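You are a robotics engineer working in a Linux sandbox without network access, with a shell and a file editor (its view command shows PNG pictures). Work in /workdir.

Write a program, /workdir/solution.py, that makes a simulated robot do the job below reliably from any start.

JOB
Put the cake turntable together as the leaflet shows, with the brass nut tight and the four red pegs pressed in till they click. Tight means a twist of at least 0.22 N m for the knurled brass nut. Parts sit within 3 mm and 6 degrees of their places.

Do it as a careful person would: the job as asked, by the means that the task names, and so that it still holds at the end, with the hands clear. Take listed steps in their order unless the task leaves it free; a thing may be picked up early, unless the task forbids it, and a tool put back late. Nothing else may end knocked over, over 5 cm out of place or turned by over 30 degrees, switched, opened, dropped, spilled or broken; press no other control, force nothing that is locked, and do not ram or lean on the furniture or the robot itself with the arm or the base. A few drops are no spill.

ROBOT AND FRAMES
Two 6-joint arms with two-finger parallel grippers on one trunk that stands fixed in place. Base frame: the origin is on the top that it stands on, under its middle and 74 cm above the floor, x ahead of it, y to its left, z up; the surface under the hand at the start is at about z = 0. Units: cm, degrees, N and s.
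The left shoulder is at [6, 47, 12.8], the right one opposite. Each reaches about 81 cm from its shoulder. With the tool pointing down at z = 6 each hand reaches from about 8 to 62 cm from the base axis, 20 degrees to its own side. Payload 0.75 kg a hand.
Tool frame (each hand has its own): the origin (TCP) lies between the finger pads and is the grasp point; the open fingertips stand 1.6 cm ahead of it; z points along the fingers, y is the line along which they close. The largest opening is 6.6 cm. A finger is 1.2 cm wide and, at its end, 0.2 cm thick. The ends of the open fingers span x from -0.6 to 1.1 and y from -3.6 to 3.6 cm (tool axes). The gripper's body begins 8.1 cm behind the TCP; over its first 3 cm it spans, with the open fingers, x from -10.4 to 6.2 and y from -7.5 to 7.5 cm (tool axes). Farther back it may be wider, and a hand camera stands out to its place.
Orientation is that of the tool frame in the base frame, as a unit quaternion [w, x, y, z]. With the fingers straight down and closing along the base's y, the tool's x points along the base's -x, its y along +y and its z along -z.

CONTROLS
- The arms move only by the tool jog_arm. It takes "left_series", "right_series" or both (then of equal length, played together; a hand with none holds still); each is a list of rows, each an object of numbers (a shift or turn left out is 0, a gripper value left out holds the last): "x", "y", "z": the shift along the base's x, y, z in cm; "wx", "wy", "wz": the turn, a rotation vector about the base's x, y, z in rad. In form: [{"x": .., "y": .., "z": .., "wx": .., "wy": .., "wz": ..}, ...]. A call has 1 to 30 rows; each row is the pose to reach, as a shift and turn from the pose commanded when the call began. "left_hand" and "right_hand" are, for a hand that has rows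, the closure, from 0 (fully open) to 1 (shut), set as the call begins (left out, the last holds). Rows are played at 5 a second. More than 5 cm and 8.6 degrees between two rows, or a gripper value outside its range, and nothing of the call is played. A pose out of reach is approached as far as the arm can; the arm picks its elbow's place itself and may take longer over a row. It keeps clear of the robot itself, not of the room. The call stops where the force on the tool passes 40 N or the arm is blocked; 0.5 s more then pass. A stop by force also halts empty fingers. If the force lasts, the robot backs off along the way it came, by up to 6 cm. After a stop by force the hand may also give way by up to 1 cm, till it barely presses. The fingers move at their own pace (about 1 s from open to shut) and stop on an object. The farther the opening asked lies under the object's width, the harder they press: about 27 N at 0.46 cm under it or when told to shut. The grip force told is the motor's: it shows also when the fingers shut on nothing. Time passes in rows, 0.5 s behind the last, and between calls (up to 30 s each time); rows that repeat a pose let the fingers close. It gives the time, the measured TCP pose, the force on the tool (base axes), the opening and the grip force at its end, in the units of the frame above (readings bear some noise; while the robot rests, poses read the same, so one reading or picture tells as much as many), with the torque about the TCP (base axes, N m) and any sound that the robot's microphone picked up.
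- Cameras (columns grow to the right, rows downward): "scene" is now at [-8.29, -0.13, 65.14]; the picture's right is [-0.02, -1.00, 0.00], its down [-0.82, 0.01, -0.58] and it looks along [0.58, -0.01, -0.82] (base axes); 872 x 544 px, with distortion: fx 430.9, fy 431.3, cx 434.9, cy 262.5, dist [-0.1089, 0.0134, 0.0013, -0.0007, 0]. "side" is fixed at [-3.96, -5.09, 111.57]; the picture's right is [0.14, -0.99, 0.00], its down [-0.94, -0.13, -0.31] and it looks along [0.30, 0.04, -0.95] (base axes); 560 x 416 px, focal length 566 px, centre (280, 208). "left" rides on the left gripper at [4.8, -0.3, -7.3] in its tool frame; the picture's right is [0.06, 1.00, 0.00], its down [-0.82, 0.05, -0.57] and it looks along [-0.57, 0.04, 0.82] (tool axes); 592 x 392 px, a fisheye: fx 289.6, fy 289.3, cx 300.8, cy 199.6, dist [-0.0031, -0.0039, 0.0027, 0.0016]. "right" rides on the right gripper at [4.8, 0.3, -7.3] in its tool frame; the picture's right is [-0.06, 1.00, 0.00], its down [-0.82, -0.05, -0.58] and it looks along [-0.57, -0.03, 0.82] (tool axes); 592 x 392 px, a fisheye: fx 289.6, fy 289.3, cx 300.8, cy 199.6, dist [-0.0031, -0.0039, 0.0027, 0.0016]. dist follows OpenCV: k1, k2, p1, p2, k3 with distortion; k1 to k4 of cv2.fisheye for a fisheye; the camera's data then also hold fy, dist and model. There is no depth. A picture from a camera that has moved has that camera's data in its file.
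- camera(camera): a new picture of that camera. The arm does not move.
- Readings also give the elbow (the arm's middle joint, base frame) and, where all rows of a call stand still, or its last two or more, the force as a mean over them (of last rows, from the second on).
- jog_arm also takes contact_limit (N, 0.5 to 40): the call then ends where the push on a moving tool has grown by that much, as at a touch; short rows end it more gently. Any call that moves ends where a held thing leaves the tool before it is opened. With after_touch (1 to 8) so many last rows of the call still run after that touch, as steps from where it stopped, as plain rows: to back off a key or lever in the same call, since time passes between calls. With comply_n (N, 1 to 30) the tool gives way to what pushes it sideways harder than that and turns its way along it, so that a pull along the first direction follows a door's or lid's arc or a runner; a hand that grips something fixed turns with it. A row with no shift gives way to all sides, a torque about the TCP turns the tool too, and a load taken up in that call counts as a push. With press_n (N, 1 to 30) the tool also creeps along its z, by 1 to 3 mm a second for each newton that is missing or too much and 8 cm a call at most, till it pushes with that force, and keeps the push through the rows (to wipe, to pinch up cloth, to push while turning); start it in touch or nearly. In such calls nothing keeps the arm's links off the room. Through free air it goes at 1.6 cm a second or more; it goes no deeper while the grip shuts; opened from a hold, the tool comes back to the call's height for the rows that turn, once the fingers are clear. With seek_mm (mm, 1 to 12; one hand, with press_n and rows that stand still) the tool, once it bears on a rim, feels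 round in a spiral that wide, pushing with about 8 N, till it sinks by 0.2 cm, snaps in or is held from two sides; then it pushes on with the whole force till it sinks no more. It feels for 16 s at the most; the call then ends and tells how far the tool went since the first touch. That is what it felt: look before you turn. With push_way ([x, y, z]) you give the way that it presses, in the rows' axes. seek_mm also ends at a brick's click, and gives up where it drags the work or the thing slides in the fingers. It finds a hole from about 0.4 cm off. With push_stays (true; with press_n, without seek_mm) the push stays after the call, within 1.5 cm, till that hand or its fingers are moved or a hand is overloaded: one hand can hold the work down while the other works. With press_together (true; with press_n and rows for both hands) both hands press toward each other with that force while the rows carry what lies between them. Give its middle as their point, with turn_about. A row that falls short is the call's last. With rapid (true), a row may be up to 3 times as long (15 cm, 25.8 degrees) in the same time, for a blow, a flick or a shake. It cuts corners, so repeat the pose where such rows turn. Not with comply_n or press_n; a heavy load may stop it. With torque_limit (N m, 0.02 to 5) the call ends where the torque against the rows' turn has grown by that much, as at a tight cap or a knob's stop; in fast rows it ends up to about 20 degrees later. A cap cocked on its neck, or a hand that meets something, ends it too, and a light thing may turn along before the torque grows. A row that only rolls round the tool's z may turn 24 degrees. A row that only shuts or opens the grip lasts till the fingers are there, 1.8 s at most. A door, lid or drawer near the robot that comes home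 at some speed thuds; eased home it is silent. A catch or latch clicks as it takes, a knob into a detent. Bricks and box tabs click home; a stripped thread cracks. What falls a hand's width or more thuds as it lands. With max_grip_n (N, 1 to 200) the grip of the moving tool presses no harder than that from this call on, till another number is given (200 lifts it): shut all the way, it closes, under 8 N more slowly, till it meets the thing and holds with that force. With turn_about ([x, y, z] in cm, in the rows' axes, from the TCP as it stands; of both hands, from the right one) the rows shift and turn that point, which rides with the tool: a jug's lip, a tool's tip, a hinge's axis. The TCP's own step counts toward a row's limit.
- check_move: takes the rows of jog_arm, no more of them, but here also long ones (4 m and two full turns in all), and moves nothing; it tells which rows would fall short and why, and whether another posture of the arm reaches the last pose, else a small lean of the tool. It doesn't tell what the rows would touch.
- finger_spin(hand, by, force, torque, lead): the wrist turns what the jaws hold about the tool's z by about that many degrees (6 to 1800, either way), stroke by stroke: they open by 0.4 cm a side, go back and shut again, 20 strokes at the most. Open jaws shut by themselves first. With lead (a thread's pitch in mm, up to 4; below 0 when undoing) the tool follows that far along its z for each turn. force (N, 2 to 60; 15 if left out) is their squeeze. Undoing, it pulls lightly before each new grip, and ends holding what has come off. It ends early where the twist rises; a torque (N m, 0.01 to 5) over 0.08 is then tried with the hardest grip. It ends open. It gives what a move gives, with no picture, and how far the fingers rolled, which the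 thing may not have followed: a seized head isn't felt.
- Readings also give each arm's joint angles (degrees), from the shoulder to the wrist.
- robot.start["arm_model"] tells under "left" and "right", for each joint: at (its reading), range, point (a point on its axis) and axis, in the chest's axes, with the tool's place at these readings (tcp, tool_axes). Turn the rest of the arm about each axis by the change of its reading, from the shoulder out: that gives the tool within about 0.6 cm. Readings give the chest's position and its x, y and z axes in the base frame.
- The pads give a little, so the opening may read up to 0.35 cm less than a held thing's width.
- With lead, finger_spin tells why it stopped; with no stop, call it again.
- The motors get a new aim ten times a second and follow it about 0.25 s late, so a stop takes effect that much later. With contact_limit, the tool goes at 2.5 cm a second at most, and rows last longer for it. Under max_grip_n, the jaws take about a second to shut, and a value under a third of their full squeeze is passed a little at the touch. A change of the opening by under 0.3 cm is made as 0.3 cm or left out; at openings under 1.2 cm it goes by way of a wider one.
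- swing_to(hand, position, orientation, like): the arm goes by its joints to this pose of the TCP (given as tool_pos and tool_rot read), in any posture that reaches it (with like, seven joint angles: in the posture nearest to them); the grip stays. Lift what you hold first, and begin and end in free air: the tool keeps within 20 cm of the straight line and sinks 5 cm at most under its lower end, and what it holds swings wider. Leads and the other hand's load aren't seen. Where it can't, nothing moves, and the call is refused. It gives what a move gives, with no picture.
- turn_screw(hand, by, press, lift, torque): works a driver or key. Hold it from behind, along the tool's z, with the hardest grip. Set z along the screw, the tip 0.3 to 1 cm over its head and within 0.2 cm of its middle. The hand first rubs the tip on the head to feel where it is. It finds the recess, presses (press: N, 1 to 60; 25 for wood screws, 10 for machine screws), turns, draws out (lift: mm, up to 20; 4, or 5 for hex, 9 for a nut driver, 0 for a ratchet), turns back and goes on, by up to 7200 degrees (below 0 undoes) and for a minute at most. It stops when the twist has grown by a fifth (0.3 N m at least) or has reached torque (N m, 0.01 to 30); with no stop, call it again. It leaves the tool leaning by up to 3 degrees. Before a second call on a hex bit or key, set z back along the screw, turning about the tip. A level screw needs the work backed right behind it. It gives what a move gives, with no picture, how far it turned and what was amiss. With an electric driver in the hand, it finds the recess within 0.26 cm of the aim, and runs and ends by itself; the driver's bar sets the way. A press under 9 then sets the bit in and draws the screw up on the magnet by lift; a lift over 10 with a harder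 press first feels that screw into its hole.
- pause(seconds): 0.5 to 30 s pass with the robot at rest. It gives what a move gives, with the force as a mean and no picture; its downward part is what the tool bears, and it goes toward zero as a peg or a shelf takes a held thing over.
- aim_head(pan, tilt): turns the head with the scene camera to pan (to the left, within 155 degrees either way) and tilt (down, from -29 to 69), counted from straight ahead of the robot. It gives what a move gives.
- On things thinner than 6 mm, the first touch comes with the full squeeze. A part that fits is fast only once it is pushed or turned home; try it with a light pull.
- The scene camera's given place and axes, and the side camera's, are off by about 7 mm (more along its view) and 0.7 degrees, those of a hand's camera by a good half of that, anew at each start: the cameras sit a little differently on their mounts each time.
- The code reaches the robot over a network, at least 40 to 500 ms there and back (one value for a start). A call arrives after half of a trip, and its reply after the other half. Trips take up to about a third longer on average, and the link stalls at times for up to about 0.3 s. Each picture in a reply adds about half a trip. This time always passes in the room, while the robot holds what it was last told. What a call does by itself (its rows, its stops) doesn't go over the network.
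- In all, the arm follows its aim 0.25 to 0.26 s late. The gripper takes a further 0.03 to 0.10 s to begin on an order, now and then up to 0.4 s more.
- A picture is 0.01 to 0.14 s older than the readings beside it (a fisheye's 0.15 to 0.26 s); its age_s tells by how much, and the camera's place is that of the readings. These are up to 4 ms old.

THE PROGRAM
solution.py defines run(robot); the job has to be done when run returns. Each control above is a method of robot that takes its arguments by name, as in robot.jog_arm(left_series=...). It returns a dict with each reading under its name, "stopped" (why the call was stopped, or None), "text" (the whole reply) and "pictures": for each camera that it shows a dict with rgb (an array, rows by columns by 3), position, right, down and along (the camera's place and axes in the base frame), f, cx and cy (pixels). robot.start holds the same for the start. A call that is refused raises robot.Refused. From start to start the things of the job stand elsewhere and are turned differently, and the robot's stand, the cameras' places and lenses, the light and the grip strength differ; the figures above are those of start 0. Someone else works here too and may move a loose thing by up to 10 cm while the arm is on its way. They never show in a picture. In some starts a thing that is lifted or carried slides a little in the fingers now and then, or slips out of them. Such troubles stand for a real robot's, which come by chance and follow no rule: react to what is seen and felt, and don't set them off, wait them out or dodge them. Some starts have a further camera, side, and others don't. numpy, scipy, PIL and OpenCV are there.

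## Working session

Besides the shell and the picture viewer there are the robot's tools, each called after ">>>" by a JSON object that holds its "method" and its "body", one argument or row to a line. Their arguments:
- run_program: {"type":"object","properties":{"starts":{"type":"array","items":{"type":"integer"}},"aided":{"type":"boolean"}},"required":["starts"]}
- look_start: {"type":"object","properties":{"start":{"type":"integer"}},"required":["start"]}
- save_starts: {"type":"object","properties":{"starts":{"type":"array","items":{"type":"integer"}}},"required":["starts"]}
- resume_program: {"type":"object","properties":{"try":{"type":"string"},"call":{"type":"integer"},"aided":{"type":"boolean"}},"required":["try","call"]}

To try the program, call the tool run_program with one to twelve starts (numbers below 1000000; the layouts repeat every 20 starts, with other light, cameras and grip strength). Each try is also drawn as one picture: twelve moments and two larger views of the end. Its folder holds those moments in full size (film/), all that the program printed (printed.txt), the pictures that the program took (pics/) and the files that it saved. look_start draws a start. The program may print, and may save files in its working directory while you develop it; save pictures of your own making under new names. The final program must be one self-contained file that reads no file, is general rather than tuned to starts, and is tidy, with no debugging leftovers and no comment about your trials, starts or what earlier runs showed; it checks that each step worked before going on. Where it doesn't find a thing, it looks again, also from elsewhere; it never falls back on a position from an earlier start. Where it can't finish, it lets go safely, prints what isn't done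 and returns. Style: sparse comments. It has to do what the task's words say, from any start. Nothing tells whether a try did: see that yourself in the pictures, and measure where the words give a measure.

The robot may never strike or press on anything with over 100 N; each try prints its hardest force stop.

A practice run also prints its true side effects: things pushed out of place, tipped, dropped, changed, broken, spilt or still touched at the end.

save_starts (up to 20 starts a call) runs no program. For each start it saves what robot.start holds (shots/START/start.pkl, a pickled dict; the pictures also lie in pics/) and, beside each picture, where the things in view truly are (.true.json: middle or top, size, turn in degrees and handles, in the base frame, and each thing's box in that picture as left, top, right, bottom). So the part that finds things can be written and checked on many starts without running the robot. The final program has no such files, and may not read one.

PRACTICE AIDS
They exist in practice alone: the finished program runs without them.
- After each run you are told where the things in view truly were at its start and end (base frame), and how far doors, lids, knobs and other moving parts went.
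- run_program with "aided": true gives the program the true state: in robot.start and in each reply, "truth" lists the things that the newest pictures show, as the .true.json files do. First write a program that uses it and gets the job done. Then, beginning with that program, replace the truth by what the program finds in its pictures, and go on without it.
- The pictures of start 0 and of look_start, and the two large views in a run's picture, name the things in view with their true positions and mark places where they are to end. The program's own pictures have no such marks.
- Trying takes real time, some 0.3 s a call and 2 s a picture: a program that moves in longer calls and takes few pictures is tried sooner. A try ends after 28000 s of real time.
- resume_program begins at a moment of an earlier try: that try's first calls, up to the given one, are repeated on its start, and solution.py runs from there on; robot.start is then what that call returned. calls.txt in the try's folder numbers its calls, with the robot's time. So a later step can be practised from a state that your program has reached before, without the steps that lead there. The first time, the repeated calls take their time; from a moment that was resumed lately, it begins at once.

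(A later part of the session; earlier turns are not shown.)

```bash
cd /workdir; ls; wc -l src/*; ls runs | tail -20; cat runs/030_start101/said.txt | tail -80
```

```text
__pycache__
an1.py
an2.py
an3.py
an4.py
an5.py
an6.py
b1.py
b2.py
b3.py
base0.py
build.py
bundle.py
dev.py
dig.py
e1.py
e2.py
e3.py
e4.py
e5.py
kin.py
lib.py
m1.png
m2.png
mont.py
pic.py
pics
runs
said.txt
shots
solution.py
src
src_v1
src_v2
src_v3
start0
sub.py
t1.py
t2.py
t3.py
t4.py
t5.py
t6.py
t7.py
t8.py
t9.py
t_pl.py
t_plan.py
t_scene.py
vis0.py
x1.py
x2.py
x3.py
x4.py
x5.py
   91 src/a_geometry.py
  254 src/b_vision.py
  241 src/c_shapes.py
   55 src/d_survey.py
  349 src/e_arm.py
  823 src/f_job.py
 1813 total
027_start55
027_start57
028_start40
028_start49
029_start60
029_start61
029_start62
029_start64
030_start100
030_start101
030_start102
030_start103
030_start104
030_start105
030_start106
030_start107
030_start108
030_start109
030_start110
030_start111
[593 846s] scene platter [35.29  8.08 11.24] rv[ -0.1   0.3 -46.4] 196 0.27 set()
[595 850s] scene platter [35.27  8.49 11.09] rv[ -0.5   0.4 -47.4] 196 0.3 set()
[597 853s] scene platter [35.3   7.94 11.21] rv[ -0.3   0.2 -45.2] 196 0.27 set()
[598 853s] scene platter [36.52  8.03 11.34] rv[-0.1 -0.  27.5] 196 0.35 set()
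[601 863s] scene platter [48.8  50.2  11.33] rv[-0.1  0.  16.1] 147 0.2 set()
[601 863s] TROUBLE the platter is not to be seen
[602 866s] ===== fit_peg
[604 870s] held [ 0.01  0.03  0.16 -0.1  -0.16  0.04] 28 1.0 1.63
[604 870s] marks [0. 0. 0. 0. 0. 0.] 39 0.0
[604 870s] left platter [37.85  5.76 11.11] rv[-0.   0.   6.2] 40 0.45 [-0.   1.5 -2.4  0.5 -1.8 -1.1]
[607 875s] scene platter [ 11.15 -56.27  11.34] rv[  0.   -0.1 -44.2] 55 0.31 set()
[609 879s] scene platter [35.01  8.47 11.26] rv[ -0.3   0.1 -48.4] 196 0.29 set()
[611 882s] scene platter [35.08  7.83 11.38] rv[0.2 0.  9.1] 196 0.28 set()
[612 882s] scene platter [36.51  8.08 11.34] rv[-0.2 -0.1 27.1] 196 0.36 set()
[615 891s] scene platter [44.8  12.07 11.22] rv[ -0.3  -0.1 -43.1] 196 0.21 set()
[615 891s] TROUBLE the platter is not to be seen
[616 895s] ===== fit_peg
[618 898s] held [ 0.02  0.02  0.15 -0.12 -0.14  0.04] 28 0.93 1.63
[618 898s] marks [-0.01  0.01 -0.   -0.01  0.01 -5.76] 39 0.26
[618 898s] left platter [37.45  6.19 11.16] rv[0.1 0.1 7.9] 40 0.45 [-0.   1.5 -2.4  0.5 -1.8 -1.1]
[621 904s] scene platter [35.27  8.05 11.26] rv[ -0.    0.3 -47.4] 196 0.28 set()
[623 907s] scene platter [35.27  8.49 11.1 ] rv[ -0.5   0.4 -47.1] 196 0.3 set()
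[625 910s] scene platter [35.24  7.9  11.25] rv[ -0.1   0.2 -46.2] 196 0.28 set()
[626 910s] scene platter [36.54  8.08 11.3 ] rv[-0.1 -0.1 27. ] 196 0.37 set()
[629 919s] scene platter [33.17 15.66 11.25] rv[ 0.1 -0.  34.4] 92 0.26 set()
[629 919s] TROUBLE the platter is not to be seen
[630 922s] ===== fit_peg
[632 925s] held [ 0.02  0.03  0.14 -0.12 -0.13  0.04] 28 0.96 1.63
[632 925s] marks [ 0.01 -0.02  0.   -0.02  0.03 -7.61] 40 0.28
[632 925s] left platter [37.23  5.97 11.2 ] rv[0.2 0.1 7.4] 40 0.35 [-0.   1.5 -2.4  0.5 -1.8 -1.1]
[635 931s] scene platter [35.25  8.08 11.27] rv[ -0.1   0.3 -46.8] 196 0.28 set()
[637 934s] scene platter [35.32  8.5  11.05] rv[ -0.4   0.4 -47.4] 196 0.29 set()
[639 937s] scene platter [35.33  7.99 11.13] rv[ -0.3   0.2 -45.2] 196 0.27 set()
[640 937s] scene platter [36.51  8.05 11.32] rv[-0.1 -0.1 27. ] 196 0.34 set()
[643 947s] scene platter [14.65 15.43 11.37] rv[ 0.   0.  12.9] 132 0.2 set()
[643 947s] TROUBLE the platter is not to be seen
[644 950s] ===== fit_peg
[646 954s] held [ 0.02  0.03  0.16  0.01 -0.13 -0.  ] 27 1.0 1.63
[646 954s] marks [ 0.02 -0.04  0.   -0.01  0.01 -6.04] 37 0.16
[646 954s] left platter [36.93  6.52 11.17] rv[0.1 0.1 7.2] 39 0.41 [-0.   1.5 -2.4  0.5 -1.8 -1.1]
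[649 959s] scene platter [35.24  8.03 11.29] rv[  0.1   0.3 -48.5] 196 0.29 set()
[651 963s] scene platter [35.3   8.5  11.06] rv[ -0.4   0.4 -47.3] 196 0.28 set()
[653 967s] scene platter [35.33  8.03 11.08] rv[ -0.3   0.1 -45.9] 196 0.27 set()
[654 967s] scene platter [34.3   8.18 11.24] rv[  0.    0.  -49.5] 196 0.35 set()
[657 977s] scene platter [42.44 13.14 11.16] rv[-0.3  0.4 23.5] 176 0.25 set()
[657 977s] TROUBLE the platter is not to be seen
[658 980s] ===== fit_peg
[660 983s] held [ 0.02  0.03  0.15 -0.06 -0.14  0.02] 28 1.0 1.63
[660 983s] marks [ 0.03 -0.02  0.    0.    0.   -1.41] 42 0.21
[660 983s] left platter [37.23  6.18 11.22] rv[0.2 0.  3.3] 39 0.38 [-0.   1.5 -2.4  0.5 -1.8 -1.1]
[663 989s] scene platter [35.26  8.11 11.25] rv[ -0.2   0.4 -45.8] 196 0.28 set()
[665 993s] scene platter [35.3   8.51 11.1 ] rv[ -0.6   0.4 -46.8] 196 0.31 set()
[667 997s] scene platter [35.24  7.91 11.24] rv[ -0.1   0.3 -45.4] 196 0.28 set()
[668 997s] scene platter [36.49  8.04 11.37] rv[-0.1 -0.1 27.1] 196 0.35 set()
[671 1006s] scene platter [34.9   7.77 11.52] rv[-0.  -0.1 32.4] 155 0.22 set()
[671 1006s] TROUBLE the platter is not to be seen
Traceback (most recent call last):
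  File "solution.py", line 1804, in work
    step()
    ~~~~^^
  File "solution.py", line 1787, in assemble
    self.persist(self.fit_peg, len(PEG_TRIES))
    ~~~~~~~~~~~~^^^^^^^^^^^^^^^^^^^^^^^^^^^^^^
  File "solution.py", line 1767, in persist
    return step()
  File "solution.py", line 1741, in fit_peg
    goal, held = self.aim(arm, 'platter', lambda platter, held: self.standing(carry(platter @ peg_hole(k), PEG_HEAD * Z) + aside, heading, lean, held),
                 ~~~~~~~~^^^^^^^^^^^^^^^^^^^^^^^^^^^^^^^^^^^^^^^^^^^^^^^^^^^^^^^^^^^^^^^^^^^^^^^^^^^^^^^^^^^^^^^^^^^^^^^^^^^^^^^^^^^^^^^^^^^^^^^^^^^^^^
  File "solution.py", line 1329, in aim
    pose, held = self.sight(arm, name, detail)
                 ~~~~~~~~~~^^^^^^^^^^^^^^^^^^^
  File "solution.py", line 1317, in sight
    self.survey(name)
    ~~~~~~~~~~~^^^^^^
  File "solution.py", line 1069, in survey
    raise Failed(f'the {missing[0]} is not to be seen')
<run_path>.Failed: the platter is not to be seen
```

```bash
cd /workdir; cat src/f_job.py
```

```text
# Height of the fingertips at which a hand passes over everything.
CLEAR = 13.5
# The parts that lie free on the table.
LOOSE = ('cover', 'nut', 'platter')
# The twist read at the wrist when the nut counts as tight, in N m; the wrist's friction is part of it.
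TIGHT = .43
# Where a peg is aimed, one try after another, from where its hole is seen.
PEG_TRIES = np.vstack([np.zeros((2, 3)), .12 * np.array([X, -X, Y, -Y]), .2 * radials(8)])


class Job:
    def __init__(self, robot):
        self.robot = robot
        self.left, self.right = self.arms = Arm(robot, 'left'), Arm(robot, 'right')
        self.left.partner, self.right.partner = self.right, self.left
        self.scene, self.askew = {}, set()
        self.in_rack, self.in_base = set(range(8)), set()
        self.in_stand, self.in_platter = set(range(5)), set()
        self.done, self.doubts = [], []
        self.pan = self.base_place = self.nut = None
        self.misses = 0
        self.clear = CLEAR
        self.heights = {'base': BASE_TOP, 'rack': RACK_TOP, 'stand': STAND_TOP, 'cover': MAT + COVER_PLATE,
                        'nut': MAT + NUT, 'platter': MAT + PLATTER}

    def shape(self, name):
        if name == 'cover' and name in self.done:
            return lambda eye: covered_shape(eye, 'nut' in self.done, 'spindle' in self.done)
        return {'base': lambda eye: base_shape(eye, self.in_base), 'rack': lambda eye: rack_shape(eye, self.in_rack),
                'stand': lambda eye: stand_shape(eye, self.in_stand), 'cover': cover_shape, 'nut': nut_shape,
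                'platter': lambda eye: platter_shape(eye, self.in_platter)}[name]

    def park(self, *arms):
        for arm in arms or self.arms:
            home = frame((29, .96 * arm.chain.shoulder[1], 22), DOWN)
            if gap(arm.pose, home) > 4:
                arm.travel(home, self.clear + 3)

    def overviews(self):
        """Pictures of the table from one place after another."""
        self.park()
        for pan in (0, 25, -25):
            if pan != self.pan:
                self.pan = pan
                self.robot.aim_head(pan=pan, tilt=55)
            yield View(self.robot.camera(camera='scene')['pictures']['scene'])
        if 'side' in self.robot.start['pictures']:
            yield View(self.robot.camera(camera='side')['pictures']['side'])
        for arm in self.arms:
            if not arm.part:
                arm.travel(leaning((26, .4 * arm.chain.shoulder[1], 30), arm.heading(40 * X), 35), self.clear + 3, opening=FULL_OPENING)
                view = arm.look()
                self.park(arm)
                yield view

    def survey(self, *names):
        """Finds things anywhere on the table; a loose part may also lie tilted or on top of something."""
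        missing = list(names)
        for view in self.overviews():
            for name in list(missing):
                fit = find_level(view, name, self.shape(name), self.heights[name])
                self.askew.discard(name)
                if not fit.good(.85) and name in LOOSE and name not in self.done:
                    tilted = find_askew(view, name, self.shape(name), self.heights[name])
                    if tilted.good(fit.share + .1):
                        fit = tilted
                        self.askew.add(name)
                say('scene', name, show(fit.pose), fit.seen, fit.share, self.askew)  #dev
                snap(view, 'scene_' + name, (self.shape(name), fit.pose))  #dev
                if fit.good(.6):
                    self.scene[name] = fit.pose
                    missing.remove(name)
                    for arm in self.arms:
                        arm.seen.pop(name, None)
            if not missing:
                return
        raise Failed(f'the {missing[0]} is not to be seen')

    def where(self, arm, name):
        """A thing's pose as this arm knows it."""
        pose = arm.seen.get(name)
        if pose is None:
            pose = shifted(self.scene[name], 0 if arm.scene_shift is None else arm.scene_shift)
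        return pose if name in self.askew else upright((*pose[:2, 3], self.heights[name]), yaw_of(pose))

    def spot(self, arm, name, view=None):
        """Measures a thing with a hand's camera; None if it is not where it should be."""
        view, shape = view or arm.look(), self.shape(name)
        guess, fresh = self.where(arm, name), name not in arm.seen
        if name in self.askew:
            fit = view.hunt(shape, guess, (4, 4, 3) if fresh else (1, 1, 1), (0,) if name == 'nut' else (-15, 0, 15))
        elif name == 'platter' and name in self.done:
            fit = self.spot_platter(arm, view, guess)
        else:
            fit = arm.measure(view, shape, guess, 2.2 if fresh else .8)
            if not fit.good():
                fit = arm.measure(view, shape, guess, 4, (-8, 0, 8))
        say(arm.side, name, show(fit.pose), fit.seen, fit.share, np.degrees(arm.offsets).round(1))  #dev
        snap(view, name, (shape, fit.pose))  #dev
        if not fit.good():
            return None
        if fresh and gap(fit.pose, guess) < 3 and name not in self.askew:
            for other in self.arms:
                if other is arm or other.scene_shift is None:
                    other.scene_shift = (fit.pose - self.scene[name])[:3, 3] * [1, 1, 0]
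        arm.seen[name] = fit.pose
        return fit.pose

    def spot_platter(self, arm, view, guess):
        """The mounted platter spins freely, so its turn is searched for by its holes and pegs."""
        fit = arm.measure(view, lambda eye: platter_face(eye, self.in_platter), guess, .8)
        if not fit.good():
            fit = arm.measure(view, platter_rim, guess, 4)
        marks = best_of(view.refine(lambda eye: platter_marks(eye, self.in_platter), fit.pose @ upright((0, 0, 0), yaw),
                                    (.05, .05, .01, .01, .01, 2), reaches=(6, 4, 2.5)) for yaw in sorted(range(-42, 46, 3), key=abs))
        say('marks', off(marks.pose, fit.pose), marks.seen, marks.share)  #dev
        if marks.good(.65, 10):
            fit.pose = frame(fit.pose[:3, 3], marks.pose[:3, :3])
        return fit

    def approach(self, arm, name, grasp, heights, opening, tolerance=(.12, .15, 2)):
        """Comes down to a grasp on a thing in steps, looking at each; gives the last view."""
        level = 0
        for _ in range(len(heights) + 8):
            pose = arm.seen[name] if level else self.where(arm, name)
            goal = arm.within_reach(shifted(grasp(pose), heights[level] * Z))
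            if level:
                arm.move(goal, step=1.2, opening=opening)
                say('miss', off(goal, arm.pose))  #dev
            else:
                arm.travel(goal, self.clear, opening=FULL_OPENING)
            if not heights[level]:
                arm.settle(goal, tolerance)
            view = arm.look()
            found = self.spot(arm, name, view)
            if found is None:
                self.survey(name)
                level = 0
            elif gap(found, pose) > (.3 if not heights[level] else 2.5):
                level = max(level - 1, 0)
            elif level == len(heights) - 1:
                return view
            else:
                level += 1
        raise Failed(f'the hand could not be brought to the {name}')

    def prepare(self):
        self.park()
        for arm in self.arms:
            for roll in (0, 30, -30, 60):
                if roll:
                    arm.roll(roll, 20)
                if arm.calibrate():
                    break
        self.survey(*self.heights)

    def relocate(self, arm, name, pose):
        """Notes that an arm has brought a thing to a new place."""
        self.scene[name] = shifted(pose, 0 if arm.scene_shift is None else -arm.scene_shift)
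        for other in self.arms:
            other.seen.pop(name, None)
        arm.seen[name] = pose

    def mounted(self, arm, name, pose):
        self.done.append(name)
        self.askew.discard(name)
        self.heights[name] = BASE_TOP + COVER_PLATE if name == 'cover' else PLATTER_TOP
        self.relocate(arm, name, pose)

    def obstacles(self, arm):
        """Upright cylinders around all things, by name: x, y, radius, top."""
        def at(pose, radius, top):
            return (*pose[:2, 3], radius, top)

        base, rack, stand = (self.where(arm, name) for name in ('cover' if 'cover' in self.done else 'base', 'rack', 'stand'))
        things = {'base': [at(base, BASE_RADIUS, BASE_TOP + 1.3), at(base, HUB_RADIUS, BASE_TOP + SPINDLE_TOP)],
                  'rack': [at(rack @ rack_slot(k), 2.4, RACK_TOP + 1.3 * (k in self.in_rack)) for k in np.arange(0, 7.1, .5)],
                  'stand': [at(stand @ frame(y * Y), 1.7, STAND_TOP) for y in np.arange(-10, 10.1, 2)]
                  + [at(stand @ stand_slot(k), PEG_RADIUS, STAND_TOP + stand_slot(k)[2, 3]) for k in self.in_stand]}
        for name, radius in zip(LOOSE, (BASE_RADIUS, NUT_RADIUS, PLATTER_RADIUS)):
            if name not in self.done:
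                things[name] = [at(self.where(arm, name), radius, self.where(arm, name)[2, 3])]
        if 'platter' in self.done:
            things['base'].append(at(base, PLATTER_RADIUS, PLATTER_TOP + PEG_HEAD))
        return things

    def room(self, things, hand, opening):
        """How far a hand stays from the nearest of some obstacles."""
        points, things = carry(hand, hand_points(opening))[:, None], np.vstack(list(things.values()))
        return float(np.maximum(length(points[..., :2] - things[:, :2]) - things[:, 2], points[..., 2] - things[:, 3]).min())

    def plan_slide(self):
        """The arm and shift that bring the base where both arms reach it; an arm is strong only along itself."""
        here, things = self.where(self.left, 'base')[:3, 3], self.obstacles(self.left)
        things = np.vstack([circles for name, circles in things.items() if name != 'base'])

        def crowding(spots):
            room = length(spots[:, None, :2] - things[:, :2]) - things[:, 2] - BASE_RADIUS
            return np.maximum(1.7 - room.min(1), 0) ** 2

        def cost(spots):
            left, right = (length((spots - arm.chain.shoulder)[:, :2]) for arm in self.arms)
            return np.maximum(abs(left - 52) - 1.8, 0) ** 2 + .25 * np.maximum(right - 62, 0) ** 2 + 3 * crowding(spots)

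        best = (cost(here[None])[0] - 1.5, None, None)
        for arm, skew, sign in itertools.product(self.arms, (-12, -6, 0, 6, 12), SIDES):
            shifts = np.arange(1, 12, .25)[:, None] * (turn(Z, arm.heading(here) + skew) @ X * sign)
            costs = cost(here + shifts) + 5 * np.maximum.accumulate(crowding(here + shifts) - crowding(here[None]) > 1)
            costs += .03 * length(shifts) + .01 * abs(skew)
            if costs.min() < best[0]:
                best = (costs.min(), arm, shifts[costs.argmin()])
        return best[1:]

    def place_base(self):
        for _ in range(8):
            self.watch(self.left, 'base')
            arm, shift = self.plan_slide()
            if arm is None:
                break
            here = self.where(arm, 'base')[:3, 3]
            far = max((here, here + shift), key=lambda place: length(place - arm.chain.shoulder))
            for skew in (55, 45, 30, 0):
                heading = arm.heading(here) - np.sign(arm.chain.shoulder[1]) * skew
                lean = arm.lean_for(far + 2 * Z, heading, 15, 35, 6)
                if lean is not None and arm.reaches(leaning(far + 2 * Z, heading, lean), 3):
                    break
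            if lean is None:
                raise Failed('the base is out of reach')
            self.park(arm.partner)
            self.approach(arm, 'base', lambda base: leaning(carry(base, .8 * Z), heading, lean) @ frame(-lean / 90 * X),
                          (6, 3, 0), 5.5, (.25, .3, 3))
            if gap(self.where(arm, 'base'), frame(here)) < 2.5:
                start = arm.pose
                arm.grip(0)
                say('drag', arm.side, shift, heading, lean, arm.opening)  #dev
                arm.haul(shift)
                arm.seen['base'] = shifted(arm.seen['base'], (arm.pose - start)[:3, 3] * [1, 1, 0])
                arm.grip(FULL_OPENING)
            arm.move(shifted(arm.pose, 5 * Z))
            if self.spot(arm, 'base') is None:
                self.survey('base')
            else:
                self.relocate(arm, 'base', arm.seen['base'])
        self.base_place = self.scene['base']

    def watch(self, arm, name):
        """Sets a hand where its camera overlooks a thing."""
        def vantage(pose):
            heading = arm.heading(pose[:3, 3])
            return leaning(pose[:3, 3] + turn(Z, heading) @ (-12, 0, 14), heading, 30)

        if gap(arm.partner.pose, self.where(arm, name)) < 22:
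            self.park(arm.partner)
        self.approach(arm, name, vantage, (1,), FULL_OPENING)

    def take(self, arm, part, held, *lift):
        """Shuts the hand on a part and lifts it."""
        lift = lift or [arm.within_reach(shifted(arm.pose, 3 * Z))]
        arm.part, arm.held, arm.picked, arm.origin = part, held, held, (arm.opening, arm.pose, lift)
        arm.grip(0)
        arm.move(*lift, step=1)
        say('width', part.name, arm.opening, show(held))  #dev
        self.check_hold(arm)

    def release(self, arm, opening, *retreat):
        arm.relax()
        arm.part = None
        arm.grip(opening)
        arm.move(*retreat or [arm.within_reach(shifted(arm.pose, 3.5 * Z))], step=1.5)

    def put_back(self, arm):
        """Sets down what a hand holds where it was taken from."""
        opening, pose, lift = arm.origin
        arm.travel(lift[-1], self.clear + 1, step=2)
        arm.move(*lift[-2::-1], shifted(pose, 1.2 * Z), step=1)
        arm.settle(shifted(pose, 1.2 * Z), (.08, .3, 2), tries=3)
        arm.sink(pose, np.zeros(3))
        self.release(arm, opening, arm.within_reach(arm.pose @ frame(-5 * Z)))

    def check_slide(self, arm, held, shift, tilt):
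        """A part that has slid or tipped too far in the fingers is set down level, to be taken anew."""
        if tilt_of(inverse(arm.picked) @ held) > tilt or abs((held - arm.picked)[0, 3]) > shift:
            opening, pose, _ = arm.origin
            pose = pose @ arm.picked @ inverse(held)
            arm.origin = opening, pose, [shifted(pose, 4 * Z)]
            name = arm.part.name
            self.put_back(arm)
            raise Failed(f'the {name} had slid in the fingers')

    def secure(self, arm):
        """Follows up a part that is not properly in the hand."""
        part = arm.part
        arm.grip(0, 5)
        if not arm.holds(part):
            say('LOST', part.name, arm.opening)  #dev
            if arm.opening > .3:
                self.put_back(arm)
            arm.part = None
            if part.name in LOOSE:
                self.survey(part.name)

    def check_hold(self, arm):
        if not arm.holds(arm.part):
            raise Failed(f'the {arm.part.name} left the hand')

    def sight(self, arm, name, detail=None):
< truncated lines 309-539 >
...ing):
        """The heading nearest to the arm's own at which the hand has room around a thing."""
        pose = self.where(arm, name or 'stand')
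        things = {other: circles for other, circles in self.obstacles(arm).items() if other != name}
        natural = arm.heading(pose[:3, 3])
        return natural + max(range(-105, 106, 15), key=lambda skew: min(self.room(things, grasp(pose, natural + skew), opening), 1.5)
                             - abs(skew) / 200 - 9 * (not arm.reaches(shifted(grasp(pose, natural + skew), 3 * Z))))

    def lean(self, arm, place, heading, least):
        lean = arm.lean_for(place, heading, least)
        if lean is None:
            raise Failed('the turntable is out of reach')
        return lean

    def standing(self, place, heading, lean, held):
        """The hand's pose in which a held part stands upright at a place."""
        rotation = leaning(place, heading, lean)[:3, :3]
        return frame(place, spin(np.cross(rotation @ held[:3, 2], Z)) @ rotation) @ frame(-held[:3, 3])

    def nut_grasp(self, nut, heading, depth=NUT - .2):
        """Holds the nut on the axis that the hand rolls about."""
        return tipped(nut) @ leaning(-depth * Z, heading, 0) @ frame(.26 * X)

    def start_nut(self):
        """Sets the nut on the post, and keeps hold of it."""
        arm = self.left
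        self.park(self.right)
        if not arm.part:
            first = self.free_heading(arm, 'nut', self.nut_grasp, 5.8)
            view = self.approach(arm, 'nut', lambda nut: self.nut_grasp(nut, first), (9, 3, 0), 5.8, (.1, .15, 1))
            if gap(arm.seen['nut'], self.where(arm, 'cover')) < .4 and tilt_of(arm.seen['nut']) < 8:
                return arm.seen['nut']
            held = inverse(view.hand) @ arm.seen['nut']
            held[1, 3] = 0
            self.take(arm, NUT_PART, held)
        heading = arm.heading(self.where(arm, 'cover')[:3, 3])
        goal, held = self.aim(arm, 'cover', lambda cover, held: self.standing(carry(cover, (HUB + NUT) * Z), heading, 0, held),
                              POST - COVER_PLATE - HUB + .6, .05)
        above = arm.sink(shifted(goal, -.1 * Z), held[:3, 3], .25)
        cover, held = self.sight(arm, 'cover')
        say('nut sunk', above, (arm.pose @ held - cover)[:3, 3], truth('nut'), truth('base'))  #dev
        if gap(arm.pose @ held, cover) > .2:
            self.withdraw(arm, 1.5)
        arm.part = None
        return arm.pose @ held

    def nut_on_post(self, arm):
        """Looks for the nut on the post; tells how far it is above its seat."""
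        for again in (False, True):
            if again:
                arm.move(shifted(arm.pose, 2 * Z), step=1)
            view = arm.look()
            fit = arm.inspect(view, nut_face, inverse(view.hand) @ upright(self.nut[:3, 3]), (.6, .6, .6, .5, .5, .1), (1, 1, .6))
            snap(view, 'nuttop', (nut_face, view.hand @ fit.pose))  #dev
            view.hide(view.hand @ fit.pose, cylinder(HUB_RADIUS + .1, -POST - .5, .2))
            cover, nut = self.spot(arm, 'cover', view), view.hand @ fit.pose
            say('nut', cover is not None and (nut - cover)[:3, 3], fit.seen, fit.share, truth('nut'), truth('base'))  #dev
            if cover is not None and fit.good(.5) and gap(nut, cover) < .5:
                self.nut = nut
                return nut[2, 3] - cover[2, 3] - HUB - NUT
        self.askew.add('nut')
        self.relocate(arm, 'nut', self.nut)
        self.nut = None
        raise Failed('the nut is not on the post')

    def fit_nut(self):
        """Turns the nut stroke by stroke till it is down and has proved tight in two grips."""
        arm = self.left
        if self.nut is None:
            self.nut = self.start_nut()
        else:
            arm.grip(FULL_OPENING)
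            heading = arm.heading(self.nut[:3, 3])
            self.approach(arm, 'cover', lambda cover: self.nut_grasp(shifted(cover, (HUB + NUT + .8) * Z), heading), (5, 1), FULL_OPENING)
        high, proofs = 1.0, 0
        for _ in range(14):
            start = np.degrees(arm.joints[5])
            tight = arm.holds(NUT_PART) and not arm.roll(160, 10 if high > .4 else 3, torque_limit=.15) and arm.tighten(TIGHT)
            tight, turned = tight and arm.holds(NUT_PART), np.degrees(arm.joints[5]) - start
            say('stroke', turned, arm.opening, arm.twist, arm.force)  #dev
            arm.grip(FULL_OPENING)
            if not tight or np.degrees(arm.joints[5]) > 100:
                arm.roll(-160, 20)
            high = self.nut_on_post(arm)
            proofs = (1 + proofs * (turned < 25)) * (tight and high < .55)
            if proofs == 2:
                self.release(arm, FULL_OPENING)
                self.done.append('nut')
                return self.relocate(arm, 'cover', arm.seen['cover'])
            arm.settle(self.nut_grasp(upright(self.nut[:3, 3]), yaw_of(arm.pose) + 180, min(1.0, high + NUT - .35)), (.08, .12, 1.2), tries=4)
            arm.grip(0)
            arm.sink(shifted(arm.pose, -.4 * Z), np.zeros(3))
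        raise Failed('the nut did not come tight')

    def pick_upright(self, arm, part, slot, lean, depth):
        """Takes the spindle or a peg from the stand, with the fingertips a depth below its top."""
        opening = part.width + 1.5

        def grasp(stand, heading):
            return leaning(carry(stand @ stand_slot(slot), -depth * Z), heading, lean) @ frame(-.1 * X)

        self.in_stand.discard(slot)
        heading = self.free_heading(arm, None, grasp, opening)
        self.in_stand.add(slot)
        view = self.approach(arm, 'stand', lambda stand: grasp(stand, heading), (7, 2.5, 0), opening)
        seat = upright((arm.seen['stand'] @ stand_slot(slot))[:3, 3])
        held = inverse(view.hand) @ seat
        held[1, 3] = 0
        self.take(arm, part, held)

    def spindle_stands(self, view, cover):
        """A seated spindle hides the post's teal bore and does not show across the nut's face."""
        bore = view.colours(carry(cover, (POST - COVER_PLATE) * Z + .3 * radials(12))) @ CUES[TEAL]
        view.hide(cover @ frame((SPINDLE_TOP - COVER_PLATE) * Z), cylinder(SPINDLE_RADIUS + .15, POST - SPINDLE_TOP, .15))
        face = view.colours(carry(cover, (HUB + NUT + .1) * Z + 1.9 * radials(60))) @ CUES[BRASS]
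        say('bore', np.sort(bore)[-3], np.sort(face / np.minimum(np.roll(face, 7), np.roll(face, -7)))[:3], len(face))  #dev
        return np.sum(bore > .25) < 3 and np.sum(face < .4 * np.minimum(np.roll(face, 7), np.roll(face, -7))) < 2

    def fit_spindle(self):
        arm = self.left
        centre = self.where(arm, 'cover')[:3, 3]
        heading = arm.heading(centre)
        lean = self.lean(arm, centre + 7 * Z, heading, 15)
        if not arm.part:
            self.pick_upright(arm, SPINDLE_PART, 0, lean, .9)
        depth, top = SPINDLE - SPINDLE_TOP + POST, (SPINDLE_TOP - COVER_PLATE) * Z

        goal, held = self.aim(arm, 'cover', lambda cover, held: self.standing(carry(cover, top), heading, lean, held),
                              depth + .4, .04, lambda eye: ring(POST_BORE, (POST - COVER_PLATE) * Z, 36, DARK), .8)
        if self.insert(arm, goal, carry(held, -SPINDLE * Z), depth) > .75:
            self.withdraw(arm, depth)
        self.deliver(arm, 'cover', self.spindle_stands)
        self.in_stand.discard(0)
        self.done.append('spindle')
        say(truth('spindle'), truth('base'))  #dev

    def rim_grasp(self, platter, heading, pitch):
        """The hand with one finger above and one below the platter's rim."""
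        return tipped(platter) @ leaning(turn(Z, heading) @ (-8, 0, -.15), heading, 90 - pitch) @ upright((0, 0, 0), 90)

    def pick_platter(self, arm):
        platter, cover = self.where(arm, 'platter'), self.where(arm, 'cover')
        swing = wrap(yaw_of(cover) - yaw_of(platter), 45)
        things = self.obstacles(arm)
        del things['platter']

        def merit(heading):
            pick = self.rim_grasp(platter, heading, 30)
            place = self.rim_grasp(frame((*cover[:2, 3], PLATTER_TOP)), heading + swing, 0)
            rooms = self.room(things, pick, 4), self.room({'': things['stand'] + things['rack']}, place, 3)
            return min(*rooms, 2.5) - abs(heading + 85) / 100 - 9 * (not (arm.reaches(pick) and arm.reaches(place)))

        heading = max(range(-125, -44, 10), key=merit)
        say('heading', heading, merit(heading), swing)  #dev
        self.approach(arm, 'platter', lambda pose: self.rim_grasp(pose, heading, 30) @ frame(-4 * Z), (8, 3, 0), 4, (.2, .15, 1.5))
        platter = arm.seen['platter']
        grasp = self.rim_grasp(platter, heading, 30)
        arm.move(grasp, step=1)
        arm.settle(grasp, (.15, .2, 2), tries=3)
        level = inverse(self.rim_grasp(frame(), heading, 0)) @ upright(turn(Z, heading) @ (.45, 0, .3), yaw_of(platter))
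        self.take(arm, PLATTER_PART, frame(rotation=turn(X, 8)) @ level,
                  *[self.rim_grasp(frame((*platter[:2, 3], max(z, platter[2, 3] + up))), heading, pitch)
                    for z, up, pitch in ((12, 4, 0), (18, 7, -6))])

    def fit_platter(self):
        arm, watcher = self.arms
        if not arm.part:
            self.park(arm)
            self.watch(watcher, 'cover')
            self.pick_platter(arm)
        cover = self.where(arm, 'cover')
        yaw = 45 * round((yaw_of(arm.pose @ arm.held) - yaw_of(cover)) / 45)

        def home(cover, held):
            seat = cover @ upright((PLATTER_TOP - self.heights['cover']) * Z, yaw)
            hand = seat @ inverse(held)
            excess = max(np.degrees(np.arcsin(hand[2, 2])) - 6, 0)
            return frame(seat[:3, 3], turn(unit(np.cross(Z, hand[:3, 2])), excess) @ seat[:3, :3]) @ inverse(held)

        arm.travel(shifted(home(cover, arm.held), 7 * Z), self.clear, step=1.6)
        goal = self.line_up(arm, 'cover', [frame(rotation=turn(X, droop)) @ arm.held for droop in (0, -5, 5)], home, 1.5)
        point, lying = arm.held[:3, 3], arm.held
        for wobble in np.vstack([np.zeros(3), .2 * radials(5), .36 * radials(7)]):
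            if wobble.any():
                arm.settle(shifted(goal, wobble + 1.4 * Z), (.07, .3, 2), point, 3)
            for _ in range(2):
                arm.sink(shifted(goal, wobble - .15 * Z), point, .25)
                lying = self.watched(arm, 'cover', platter_shape, [lying], (.5, .5, .8))
                if (arm.pose @ lying)[2, 3] < PLATTER_TOP + .3:
                    return self.leave_platter(arm, arm.pose @ lying)
        self.withdraw(arm, 3)

    def leave_platter(self, arm, platter):
        self.release(arm, 2.6, arm.pose @ frame(-5 * Z))
        self.askew.add('platter')
        self.relocate(arm, 'platter', platter)
        self.clear = CLEAR + 2.5
        self.park(arm)
        platter = arm.pose @ self.watched(arm, 'cover', platter_shape, [inverse(arm.pose) @ platter], (.5, .5, .8))
        if platter[2, 3] > PLATTER_TOP + .4 or tilt_of(platter) > 3 or gap(platter, self.where(arm, 'cover')) > .6:
            raise Failed('the platter is not seated')
        self.mounted(arm, 'platter', platter)

    def fit_peg(self):
        arm, k, slot = self.left, len(self.in_platter), max(self.in_stand)
        self.park(self.right)
        hole = (self.where(arm, 'platter') @ peg_hole(k))[:3, 3]
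        heading = arm.heading(hole)
        lean = self.lean(arm, hole + 4 * Z, heading, 20)
        if not arm.part:
            self.pick_upright(arm, PEG_PART, slot, lean, .95)
        aside = turn(Z, heading) @ PEG_TRIES[self.misses]
        goal, held = self.aim(arm, 'platter', lambda platter, held: self.standing(carry(platter @ peg_hole(k), PEG_HEAD * Z) + aside, heading, lean, held),
                              PEG - PEG_HEAD + .3, .04, lambda eye: ring(.4, peg_hole(k)[:3, 3], 28, DARK), .8)
        point = carry(held, -PEG * Z)
        arm.sounds.clear()
        arm.sink(shifted(goal, .1 * Z), point, .25)
        touch = carry(arm.pose, point)[2]
        say('sunk', carry(goal, point) - carry(arm.pose, point), arm.force)  #dev
        for force in (12, 16, 20, 25):
            arm.press(force, 5)
            say('press', force, carry(goal, point) - carry(arm.pose, point), arm.force)  #dev
            if arm.heard('snap') or touch - carry(arm.pose, point)[2] < .1:
                break
        if not arm.heard('snap'):
            self.withdraw(arm, 1.2)
        self.in_stand.discard(slot)
        self.in_platter.add(k)
        self.release(arm, 3.3)
        if not self.seated(arm, 'platter', lambda view, platter: self.sits(view, peg_shape, platter @ peg_hole(k) @ frame(PEG_HEAD * Z))):
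            self.doubts.append(f'peg {k + 1} clicked, but was not seen in its hole')
        say(truth('peg', hole, 2), truth('platter'), truth('base'))  #dev

    def persist(self, step, tries=6):
        """Repeats a step that has failed, from where things are then."""
        for self.misses in range(tries):
            checkpoint(self, step.__name__)  #dev
            try:
                return step()
            except (Failed, self.robot.Refused) as trouble:
                say('TROUBLE', trouble)  #dev
                if self.misses == tries - 1:
                    raise
            for arm in self.arms:
                if arm.part:
                    self.secure(arm)

    def assemble(self):
        if not self.scene:
            self.persist(self.prepare, 2)
        while 'cover' not in self.done:
            if self.base_place is None or gap(self.where(self.right, 'base'), self.base_place) > 4:
                self.persist(self.place_base, 3)
            self.persist(self.fit_roller if self.in_rack else self.fit_cover)
        for name, step in (('nut', self.fit_nut), ('spindle', self.fit_spindle), ('platter', self.fit_platter)):
            if name not in self.done:
                self.persist(step)
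        while self.in_stand:
            self.persist(self.fit_peg, len(PEG_TRIES))

    def clear_away(self, arm):
        if arm.part and arm.holds(arm.part):
            self.put_back(arm)
        elif arm.opening < FULL_OPENING - .5:
            arm.grip(min(arm.opening + 1.5, FULL_OPENING))
        self.park(arm)

    def left_undone(self):
        return ([f'{8 - len(self.in_base)} rollers'] * (len(self.in_base) < 8)
                + [f'the {name}' for name in ('cover', 'nut', 'spindle', 'platter') if name not in self.done]
                + [f'{4 - len(self.in_platter)} pegs'] * (len(self.in_platter) < 4) + self.doubts)

    def work(self):
        for step in (self.assemble, lambda: self.clear_away(self.left), lambda: self.clear_away(self.right)):
            try:
                step()
            except Exception as trouble:
                note(_tb.format_exc())  #dev
                print('Gave up:', trouble)
        undone = self.left_undone()
        print('Not done: ' + ', '.join(undone) if undone else 'The turntable is assembled.')


def run(robot):
    Job(robot).work()
```

```bash
cd /workdir; sed -n 305,545p src/f_job.py
```

```text
        if not arm.holds(arm.part):
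            raise Failed(f'the {arm.part.name} left the hand')

    def sight(self, arm, name, detail=None):
        """Measures a held part and the thing under it in one picture; a detail of that thing counts most."""
        self.check_hold(arm)
        view, part = arm.look(), arm.part
        fit = arm.inspect(view, part.shape, arm.held, part.shift, (.4, .15, .4))
        if not fit.good(.75, 15):
            slid = best_of(arm.inspect(view, part.shape, frame(arm.picked[:3, 3], turn(Y, pitch) @ arm.picked[:3, :3]),
                                       (.6, .1, .6, 2, 8, 2), (1, .15, 1)) for pitch in (0, -15, 15))
            say('slid', off(slid.pose, arm.held), slid.seen, slid.share)  #dev
            if slid.good(max(.65, fit.share + .15), 15):
                fit, arm.held = slid, slid.pose
        say('held', off(fit.pose, arm.held), fit.seen, fit.share, arm.opening)  #dev
        snap(view, 'held', (part.shape, view.hand @ fit.pose))  #dev
        held = fit.pose if fit.good(.5, 10) else arm.held
        if part is NUT_PART:
            self.check_slide(arm, held, .35, 6)
        view.hide(view.hand @ held, *part.hulls)
        pose = self.spot(arm, name, view)
        if pose is None:
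            self.survey(name)
            raise Failed(f'the {name} was not where it had been')
        if detail:
            close = view.refine(detail, pose, (.15, .15, .005, .01, .01, .01), reaches=(5, 4, 3, 2.5))
            say('detail', off(close.pose, pose)[:2], close.seen, close.share)  #dev
            pose = close.pose if close.good(.7, 12) else pose
        return pose, held

    def aim(self, arm, name, home, hover, tolerance=.06, detail=None, rise=0):
        """Carries a part over its place on a thing and lines it up; gives the hand's final pose and the part's hold."""
        arm.travel(arm.within_reach(shifted(home(self.where(arm, name), arm.held), (hover + 2) * Z)), self.clear + 1)
        for step in range(8):
            pose, held = self.sight(arm, name, detail)
            goal, point = home(pose, held), held[:3, 3]

            def miss():
                return length((carry(goal, point) - carry(arm.pose, point))[:2])

            say('to go', carry(goal, point) - carry(arm.pose, point))  #dev
            if step and miss() < .45:
                if rise:
                    arm.move(shifted(goal, (hover + .15) * Z), step=.5)
                arm.settle(shifted(goal, hover * Z), (tolerance, .28, 1.5), point, 5)
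                say('settled', carry(goal, point) - carry(arm.pose, point))  #dev
                if miss() < tolerance + .03 + .01 * step:
                    self.check_hold(arm)
                    return goal, held
                arm.move(arm.within_reach(shifted(goal, (hover + rise + 1) * Z)), step=1)
            arm.move(shifted(goal, (hover + rise + .2) * Z), step=1)
        raise Failed(f'the {arm.part.name} could not be lined up')

    def insert(self, arm, goal, point, depth, force=5):
        """Lowers a part that meets its hole's rim depth above its place, feeling for the hole if need be; tells what is left."""
        first = max(depth - 1.0, 0)
        above = arm.sink(shifted(goal, first * Z), point, .25) + first
        say('insert', depth, above, carry(goal, point) - carry(arm.pose, point), arm.force)  #dev
        if above > depth - .3:
            arm.press(force, seek_mm=4)
            goal = shifted(goal, (carry(arm.pose, point) - carry(goal, point)) * [1, 1, 0])
            above = (carry(arm.pose, point) - carry(goal, point))[2]
        if .2 < above < depth - .3:
            above = arm.sink(shifted(goal, -.2 * Z), point) - .2
        say('inserted', carry(goal, point) - carry(arm.pose, point), arm.force)  #dev
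        return above

    def withdraw(self, arm, height):
        arm.relax()
        arm.move(arm.within_reach(shifted(arm.pose, height * Z)), step=.6)
        raise Failed(f'the {arm.part.name} did not go in')

    def sits(self, view, shape, seat, play=.35):
        """Whether a picture shows a part in its seat."""
        fit = view.refine(shape, seat, (.1, .1, .06, .5, .5, 2), reaches=(5, 4, 3, 2.5))
        say('sits', off(fit.pose, seat), fit.seen, fit.share)  #dev
        snap(view, 'sits', (shape, fit.pose))  #dev
        return fit.good(.55, 12) and gap(fit.pose, seat) < play and abs(fit.pose[2, 3] - seat[2, 3]) < .3

    def seated(self, arm, name, check):
        """Looks, if need be a second time from higher up, whether a check on a thing holds."""
        for again in (False, True):
            if again:
                arm.move(arm.within_reach(shifted(arm.pose, 1.5 * Z)), step=1)
            view = arm.look()
            found = self.spot(arm, name, view)
            if found is not None and check(view, found):
                return True
        return False

    def deliver(self, arm, name, check):
        """Lets a part go and looks whether it is in its seat on a thing; if not, takes it up again."""
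        part, pose = arm.part, arm.pose
        self.release(arm, 3)
        if not self.seated(arm, name, check):
            arm.move(pose, step=1)
            arm.settle(pose, (.15, .2, 2), tries=3)
            arm.part = part
            arm.grip(0)
            self.withdraw(arm, 3)

    def roller_grasp(self, arm, seat):
        """Heading and lean with which an arm reaches a roller's seat, or None."""
        natural = arm.heading(seat[:3, 3])
        heading = natural + wrap(yaw_of(seat) + 90 - natural, 180)
        lean = arm.lean_for(seat[:3, 3] + 3.6 * Z, heading, 10)
        return None if lean is None else (heading, lean)

    def pick_roller(self, arm):
        slot = min(self.in_rack)
        heading, lean = self.roller_grasp(arm, self.where(arm, 'rack') @ rack_slot(slot))

        def grasp(rack):
            square = heading + wrap(yaw_of(rack) + 90 - heading, 180)
            return leaning((rack @ rack_slot(slot))[:3, 3], square, lean) @ frame((0, 0, -.6 - abs(lean) / 130))

        view = self.approach(arm, 'rack', grasp, (7, 2.5, 0), 3.0)
        seat = arm.seen['rack'] @ rack_slot(slot)
        self.take(arm, ROLLER_PART, frame(carry(inverse(view.hand), seat[:3, 3]) * [1, 0, 1], turn(Z, 90)))

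    def seat_roller(self, arm, k):
        heading, lean = self.roller_grasp(arm, self.where(arm, 'base') @ pocket(k))

        def home(base, held):
            square = heading + wrap(yaw_of(base @ pocket(k)) + 90 - heading, 180)
            return leaning((base @ pocket(k))[:3, 3], square, lean) @ frame(-held[:3, 3])

        goal, held = self.aim(arm, 'base', home, 2.5)
        above = arm.sink(goal, held[:3, 3])
        if above > .6:
            above = arm.sink(goal, held[:3, 3])
        say('down', above, carry(goal, held[:3, 3]) - carry(arm.pose, held[:3, 3]), arm.force)  #dev
        if above > 1:
            self.withdraw(arm, 2)
        self.in_base.add(k)
        try:
            self.deliver(arm, 'base', lambda view, base: self.sits(view, sunk_roller, base @ pocket(k)))
        except Failed:
            self.in_base.discard(k)
            raise
        self.in_rack.discard(min(self.in_rack))
        say(truth('roller', (arm.seen['base'] @ pocket(k))[:3, 3]))  #dev

    def fit_roller(self):
        """The left arm fills the pockets that lie far from the right one, as long as it reaches the rack."""
        left, right = self.arms
        seats = {k: self.where(right, 'base') @ pocket(k) for k in range(8) if k not in self.in_base}
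        order = sorted(seats, key=lambda k: -length(seats[k][:3, 3] - right.chain.shoulder))
        at_hand = sum(bool(self.roller_grasp(left, self.where(left, 'rack') @ rack_slot(k))) for k in self.in_rack)
        far = [k for k in order[:at_hand] if (self.roller_grasp(right, seats[k]) or (0, 90))[1] > 25]
        arm = left if left.part or far and not right.part else right
        choice = [k for k in (far[::-1] if arm is left else []) + order if self.roller_grasp(arm, seats[k])]
        if not choice:
            raise Failed('the pockets are out of reach')
        k = choice[0]
        self.park(arm.partner)
        if not arm.part:
            self.pick_roller(arm)
        self.seat_roller(arm, k)

    def shared(self, arm, name):
        """A thing's pose for this arm, with the turn that the other hand has seen."""
        return frame(self.where(arm, name)[:3, 3], arm.partner.seen[name][:3, :3])

    def watched(self, arm, name, shape, holds, span):
        """How a disc sits in a hand, as the other hand's camera sees it above a thing."""
        watcher = arm.partner
        view, hand = watcher.look(), watcher.seen[name] @ inverse(self.shared(arm, name)) @ arm.pose
        view.hide(hand, *hand_hulls(arm.opening))
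        fit = best_of(view.search(shape, hand @ held, span, (2, 2, 2, 5, 5, 5)) for held in holds)
        if not fit.good(.6):
            fit = best_of([fit, view.hunt(shape, hand @ holds[0], (3, 3, 2), (-10, 0, 10))])
        snap(view, 'watched', (shape, fit.pose))  #dev
        say('watched', off(fit.pose, watcher.seen[name]), fit.seen, fit.share, arm.opening, truth('platter' if name == 'cover' else 'cover'))  #dev
        if not fit.good(.45):
            raise Failed(f'the part over the {name} is not to be seen')
        return inverse(hand) @ fit.pose

    def line_up(self, arm, name, holds, home, hover):
        """Brings a held disc over its place on a thing; gives the hand's final pose."""
        for step in range(9):
            self.check_hold(arm)
            arm.held = held = self.watched(arm, name, arm.part.shape, holds, (.5, .5, .5) if step else (2, 2, 1.2))
            if arm.part is COVER_PART:
                self.check_slide(arm, held, 1, 8)
            holds, goal = [held], home(self.shared(arm, name), held)
            miss = difference(shifted(goal, hover * Z) @ held, arm.pose @ held)
            if length(miss[:2]) < .08 + .015 * step and abs(miss[2]) < .4 and np.degrees(length(miss[3:])) < 2 + .25 * step:
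                return goal
            if miss[2] < -2:
                arm.move(shifted(goal, (hover + .8) * Z), step=1)
            else:
                arm.settle(shifted(goal, hover * Z), (.05, .3, 1.5), held[:3, 3], 2)
        raise Failed(f'the {arm.part.name} could not be lined up')

    def fit_cover(self):
        arm, watcher = self.right, self.left
        base = self.where(arm, 'base')
        heading = arm.heading(base[:3, 3])
        if not arm.part:
            self.park(watcher)
            cover = self.where(arm, 'cover')
            lean, natural = self.lean(arm, base[:3, 3] + 5 * Z, heading, 10), arm.heading(cover[:3, 3])
            first = natural + wrap(heading + yaw_of(cover) - yaw_of(base) - natural, 45)
            view = self.approach(arm, 'cover', lambda pose: tipped(pose) @ leaning((.15 + lean / 115) * Z, first, lean) @ frame(-.15 * X),
                                 (6, 2.5, 0), FULL_OPENING)
            held = inverse(view.hand) @ arm.seen['cover']
            held[1, 3] = 0
            self.take(arm, COVER_PART, held)
        self.watch(watcher, 'base')
        yaw = 45 * round((yaw_of(leaning(Z, heading, 0) @ arm.held) - yaw_of(base)) / 45)

        def home(base, held):
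            return base @ upright(COVER_PLATE * Z, yaw) @ inverse(held)

        arm.travel(shifted(home(self.where(arm, 'base'), arm.held), (POST + 1.8) * Z), self.clear, step=2.5)
        goal = self.line_up(arm, 'base', [arm.held], home, POST + .6)
        self.insert(arm, goal, arm.held[:3, 3], POST)
        cover = arm.pose @ self.watched(arm, 'base', COVER_PART.shape, [arm.held], (.5, .5, 1))
        if cover[2, 3] > BASE_TOP + COVER_PLATE + .7:
            self.withdraw(arm, POST + .5)
        arm.relax()
        arm.grip(FULL_OPENING)
        view = watcher.look()
        view.hide(watcher.seen['base'] @ inverse(self.shared(arm, 'base')) @ arm.pose, *hand_hulls(arm.opening))
        seat = frame((*cover[:2, 3] + (watcher.seen['base'] - self.shared(arm, 'base'))[:2, 3], watcher.seen['base'][2, 3] + COVER_PLATE),
                     watcher.seen['base'][:3, :3])
        if not self.sits(view, covered_shape, seat, .6):
            arm.grip(0)
            self.withdraw(arm, POST + .5)
        self.release(arm, FULL_OPENING, arm.within_reach(shifted(arm.pose, 5 * Z)))
        self.mounted(watcher, 'cover', seat)
        say(truth('cover'), truth('base'))  #dev

    def free_heading(self, arm, name, grasp, opening):
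        """The heading nearest to the arm's own at which the hand has room around a thing."""
        pose = self.where(arm, name or 'stand')
        things = {other: circles for other, circles in self.obstacles(arm).items() if other != name}
        natural = arm.heading(pose[:3, 3])
        return natural + max(range(-105, 106, 15), key=lambda skew: min(self.room(things, grasp(pose, natural + skew), opening), 1.5)
                             - abs(skew) / 200 - 9 * (not arm.reaches(shifted(grasp(pose, natural + skew), 3 * Z))))
```

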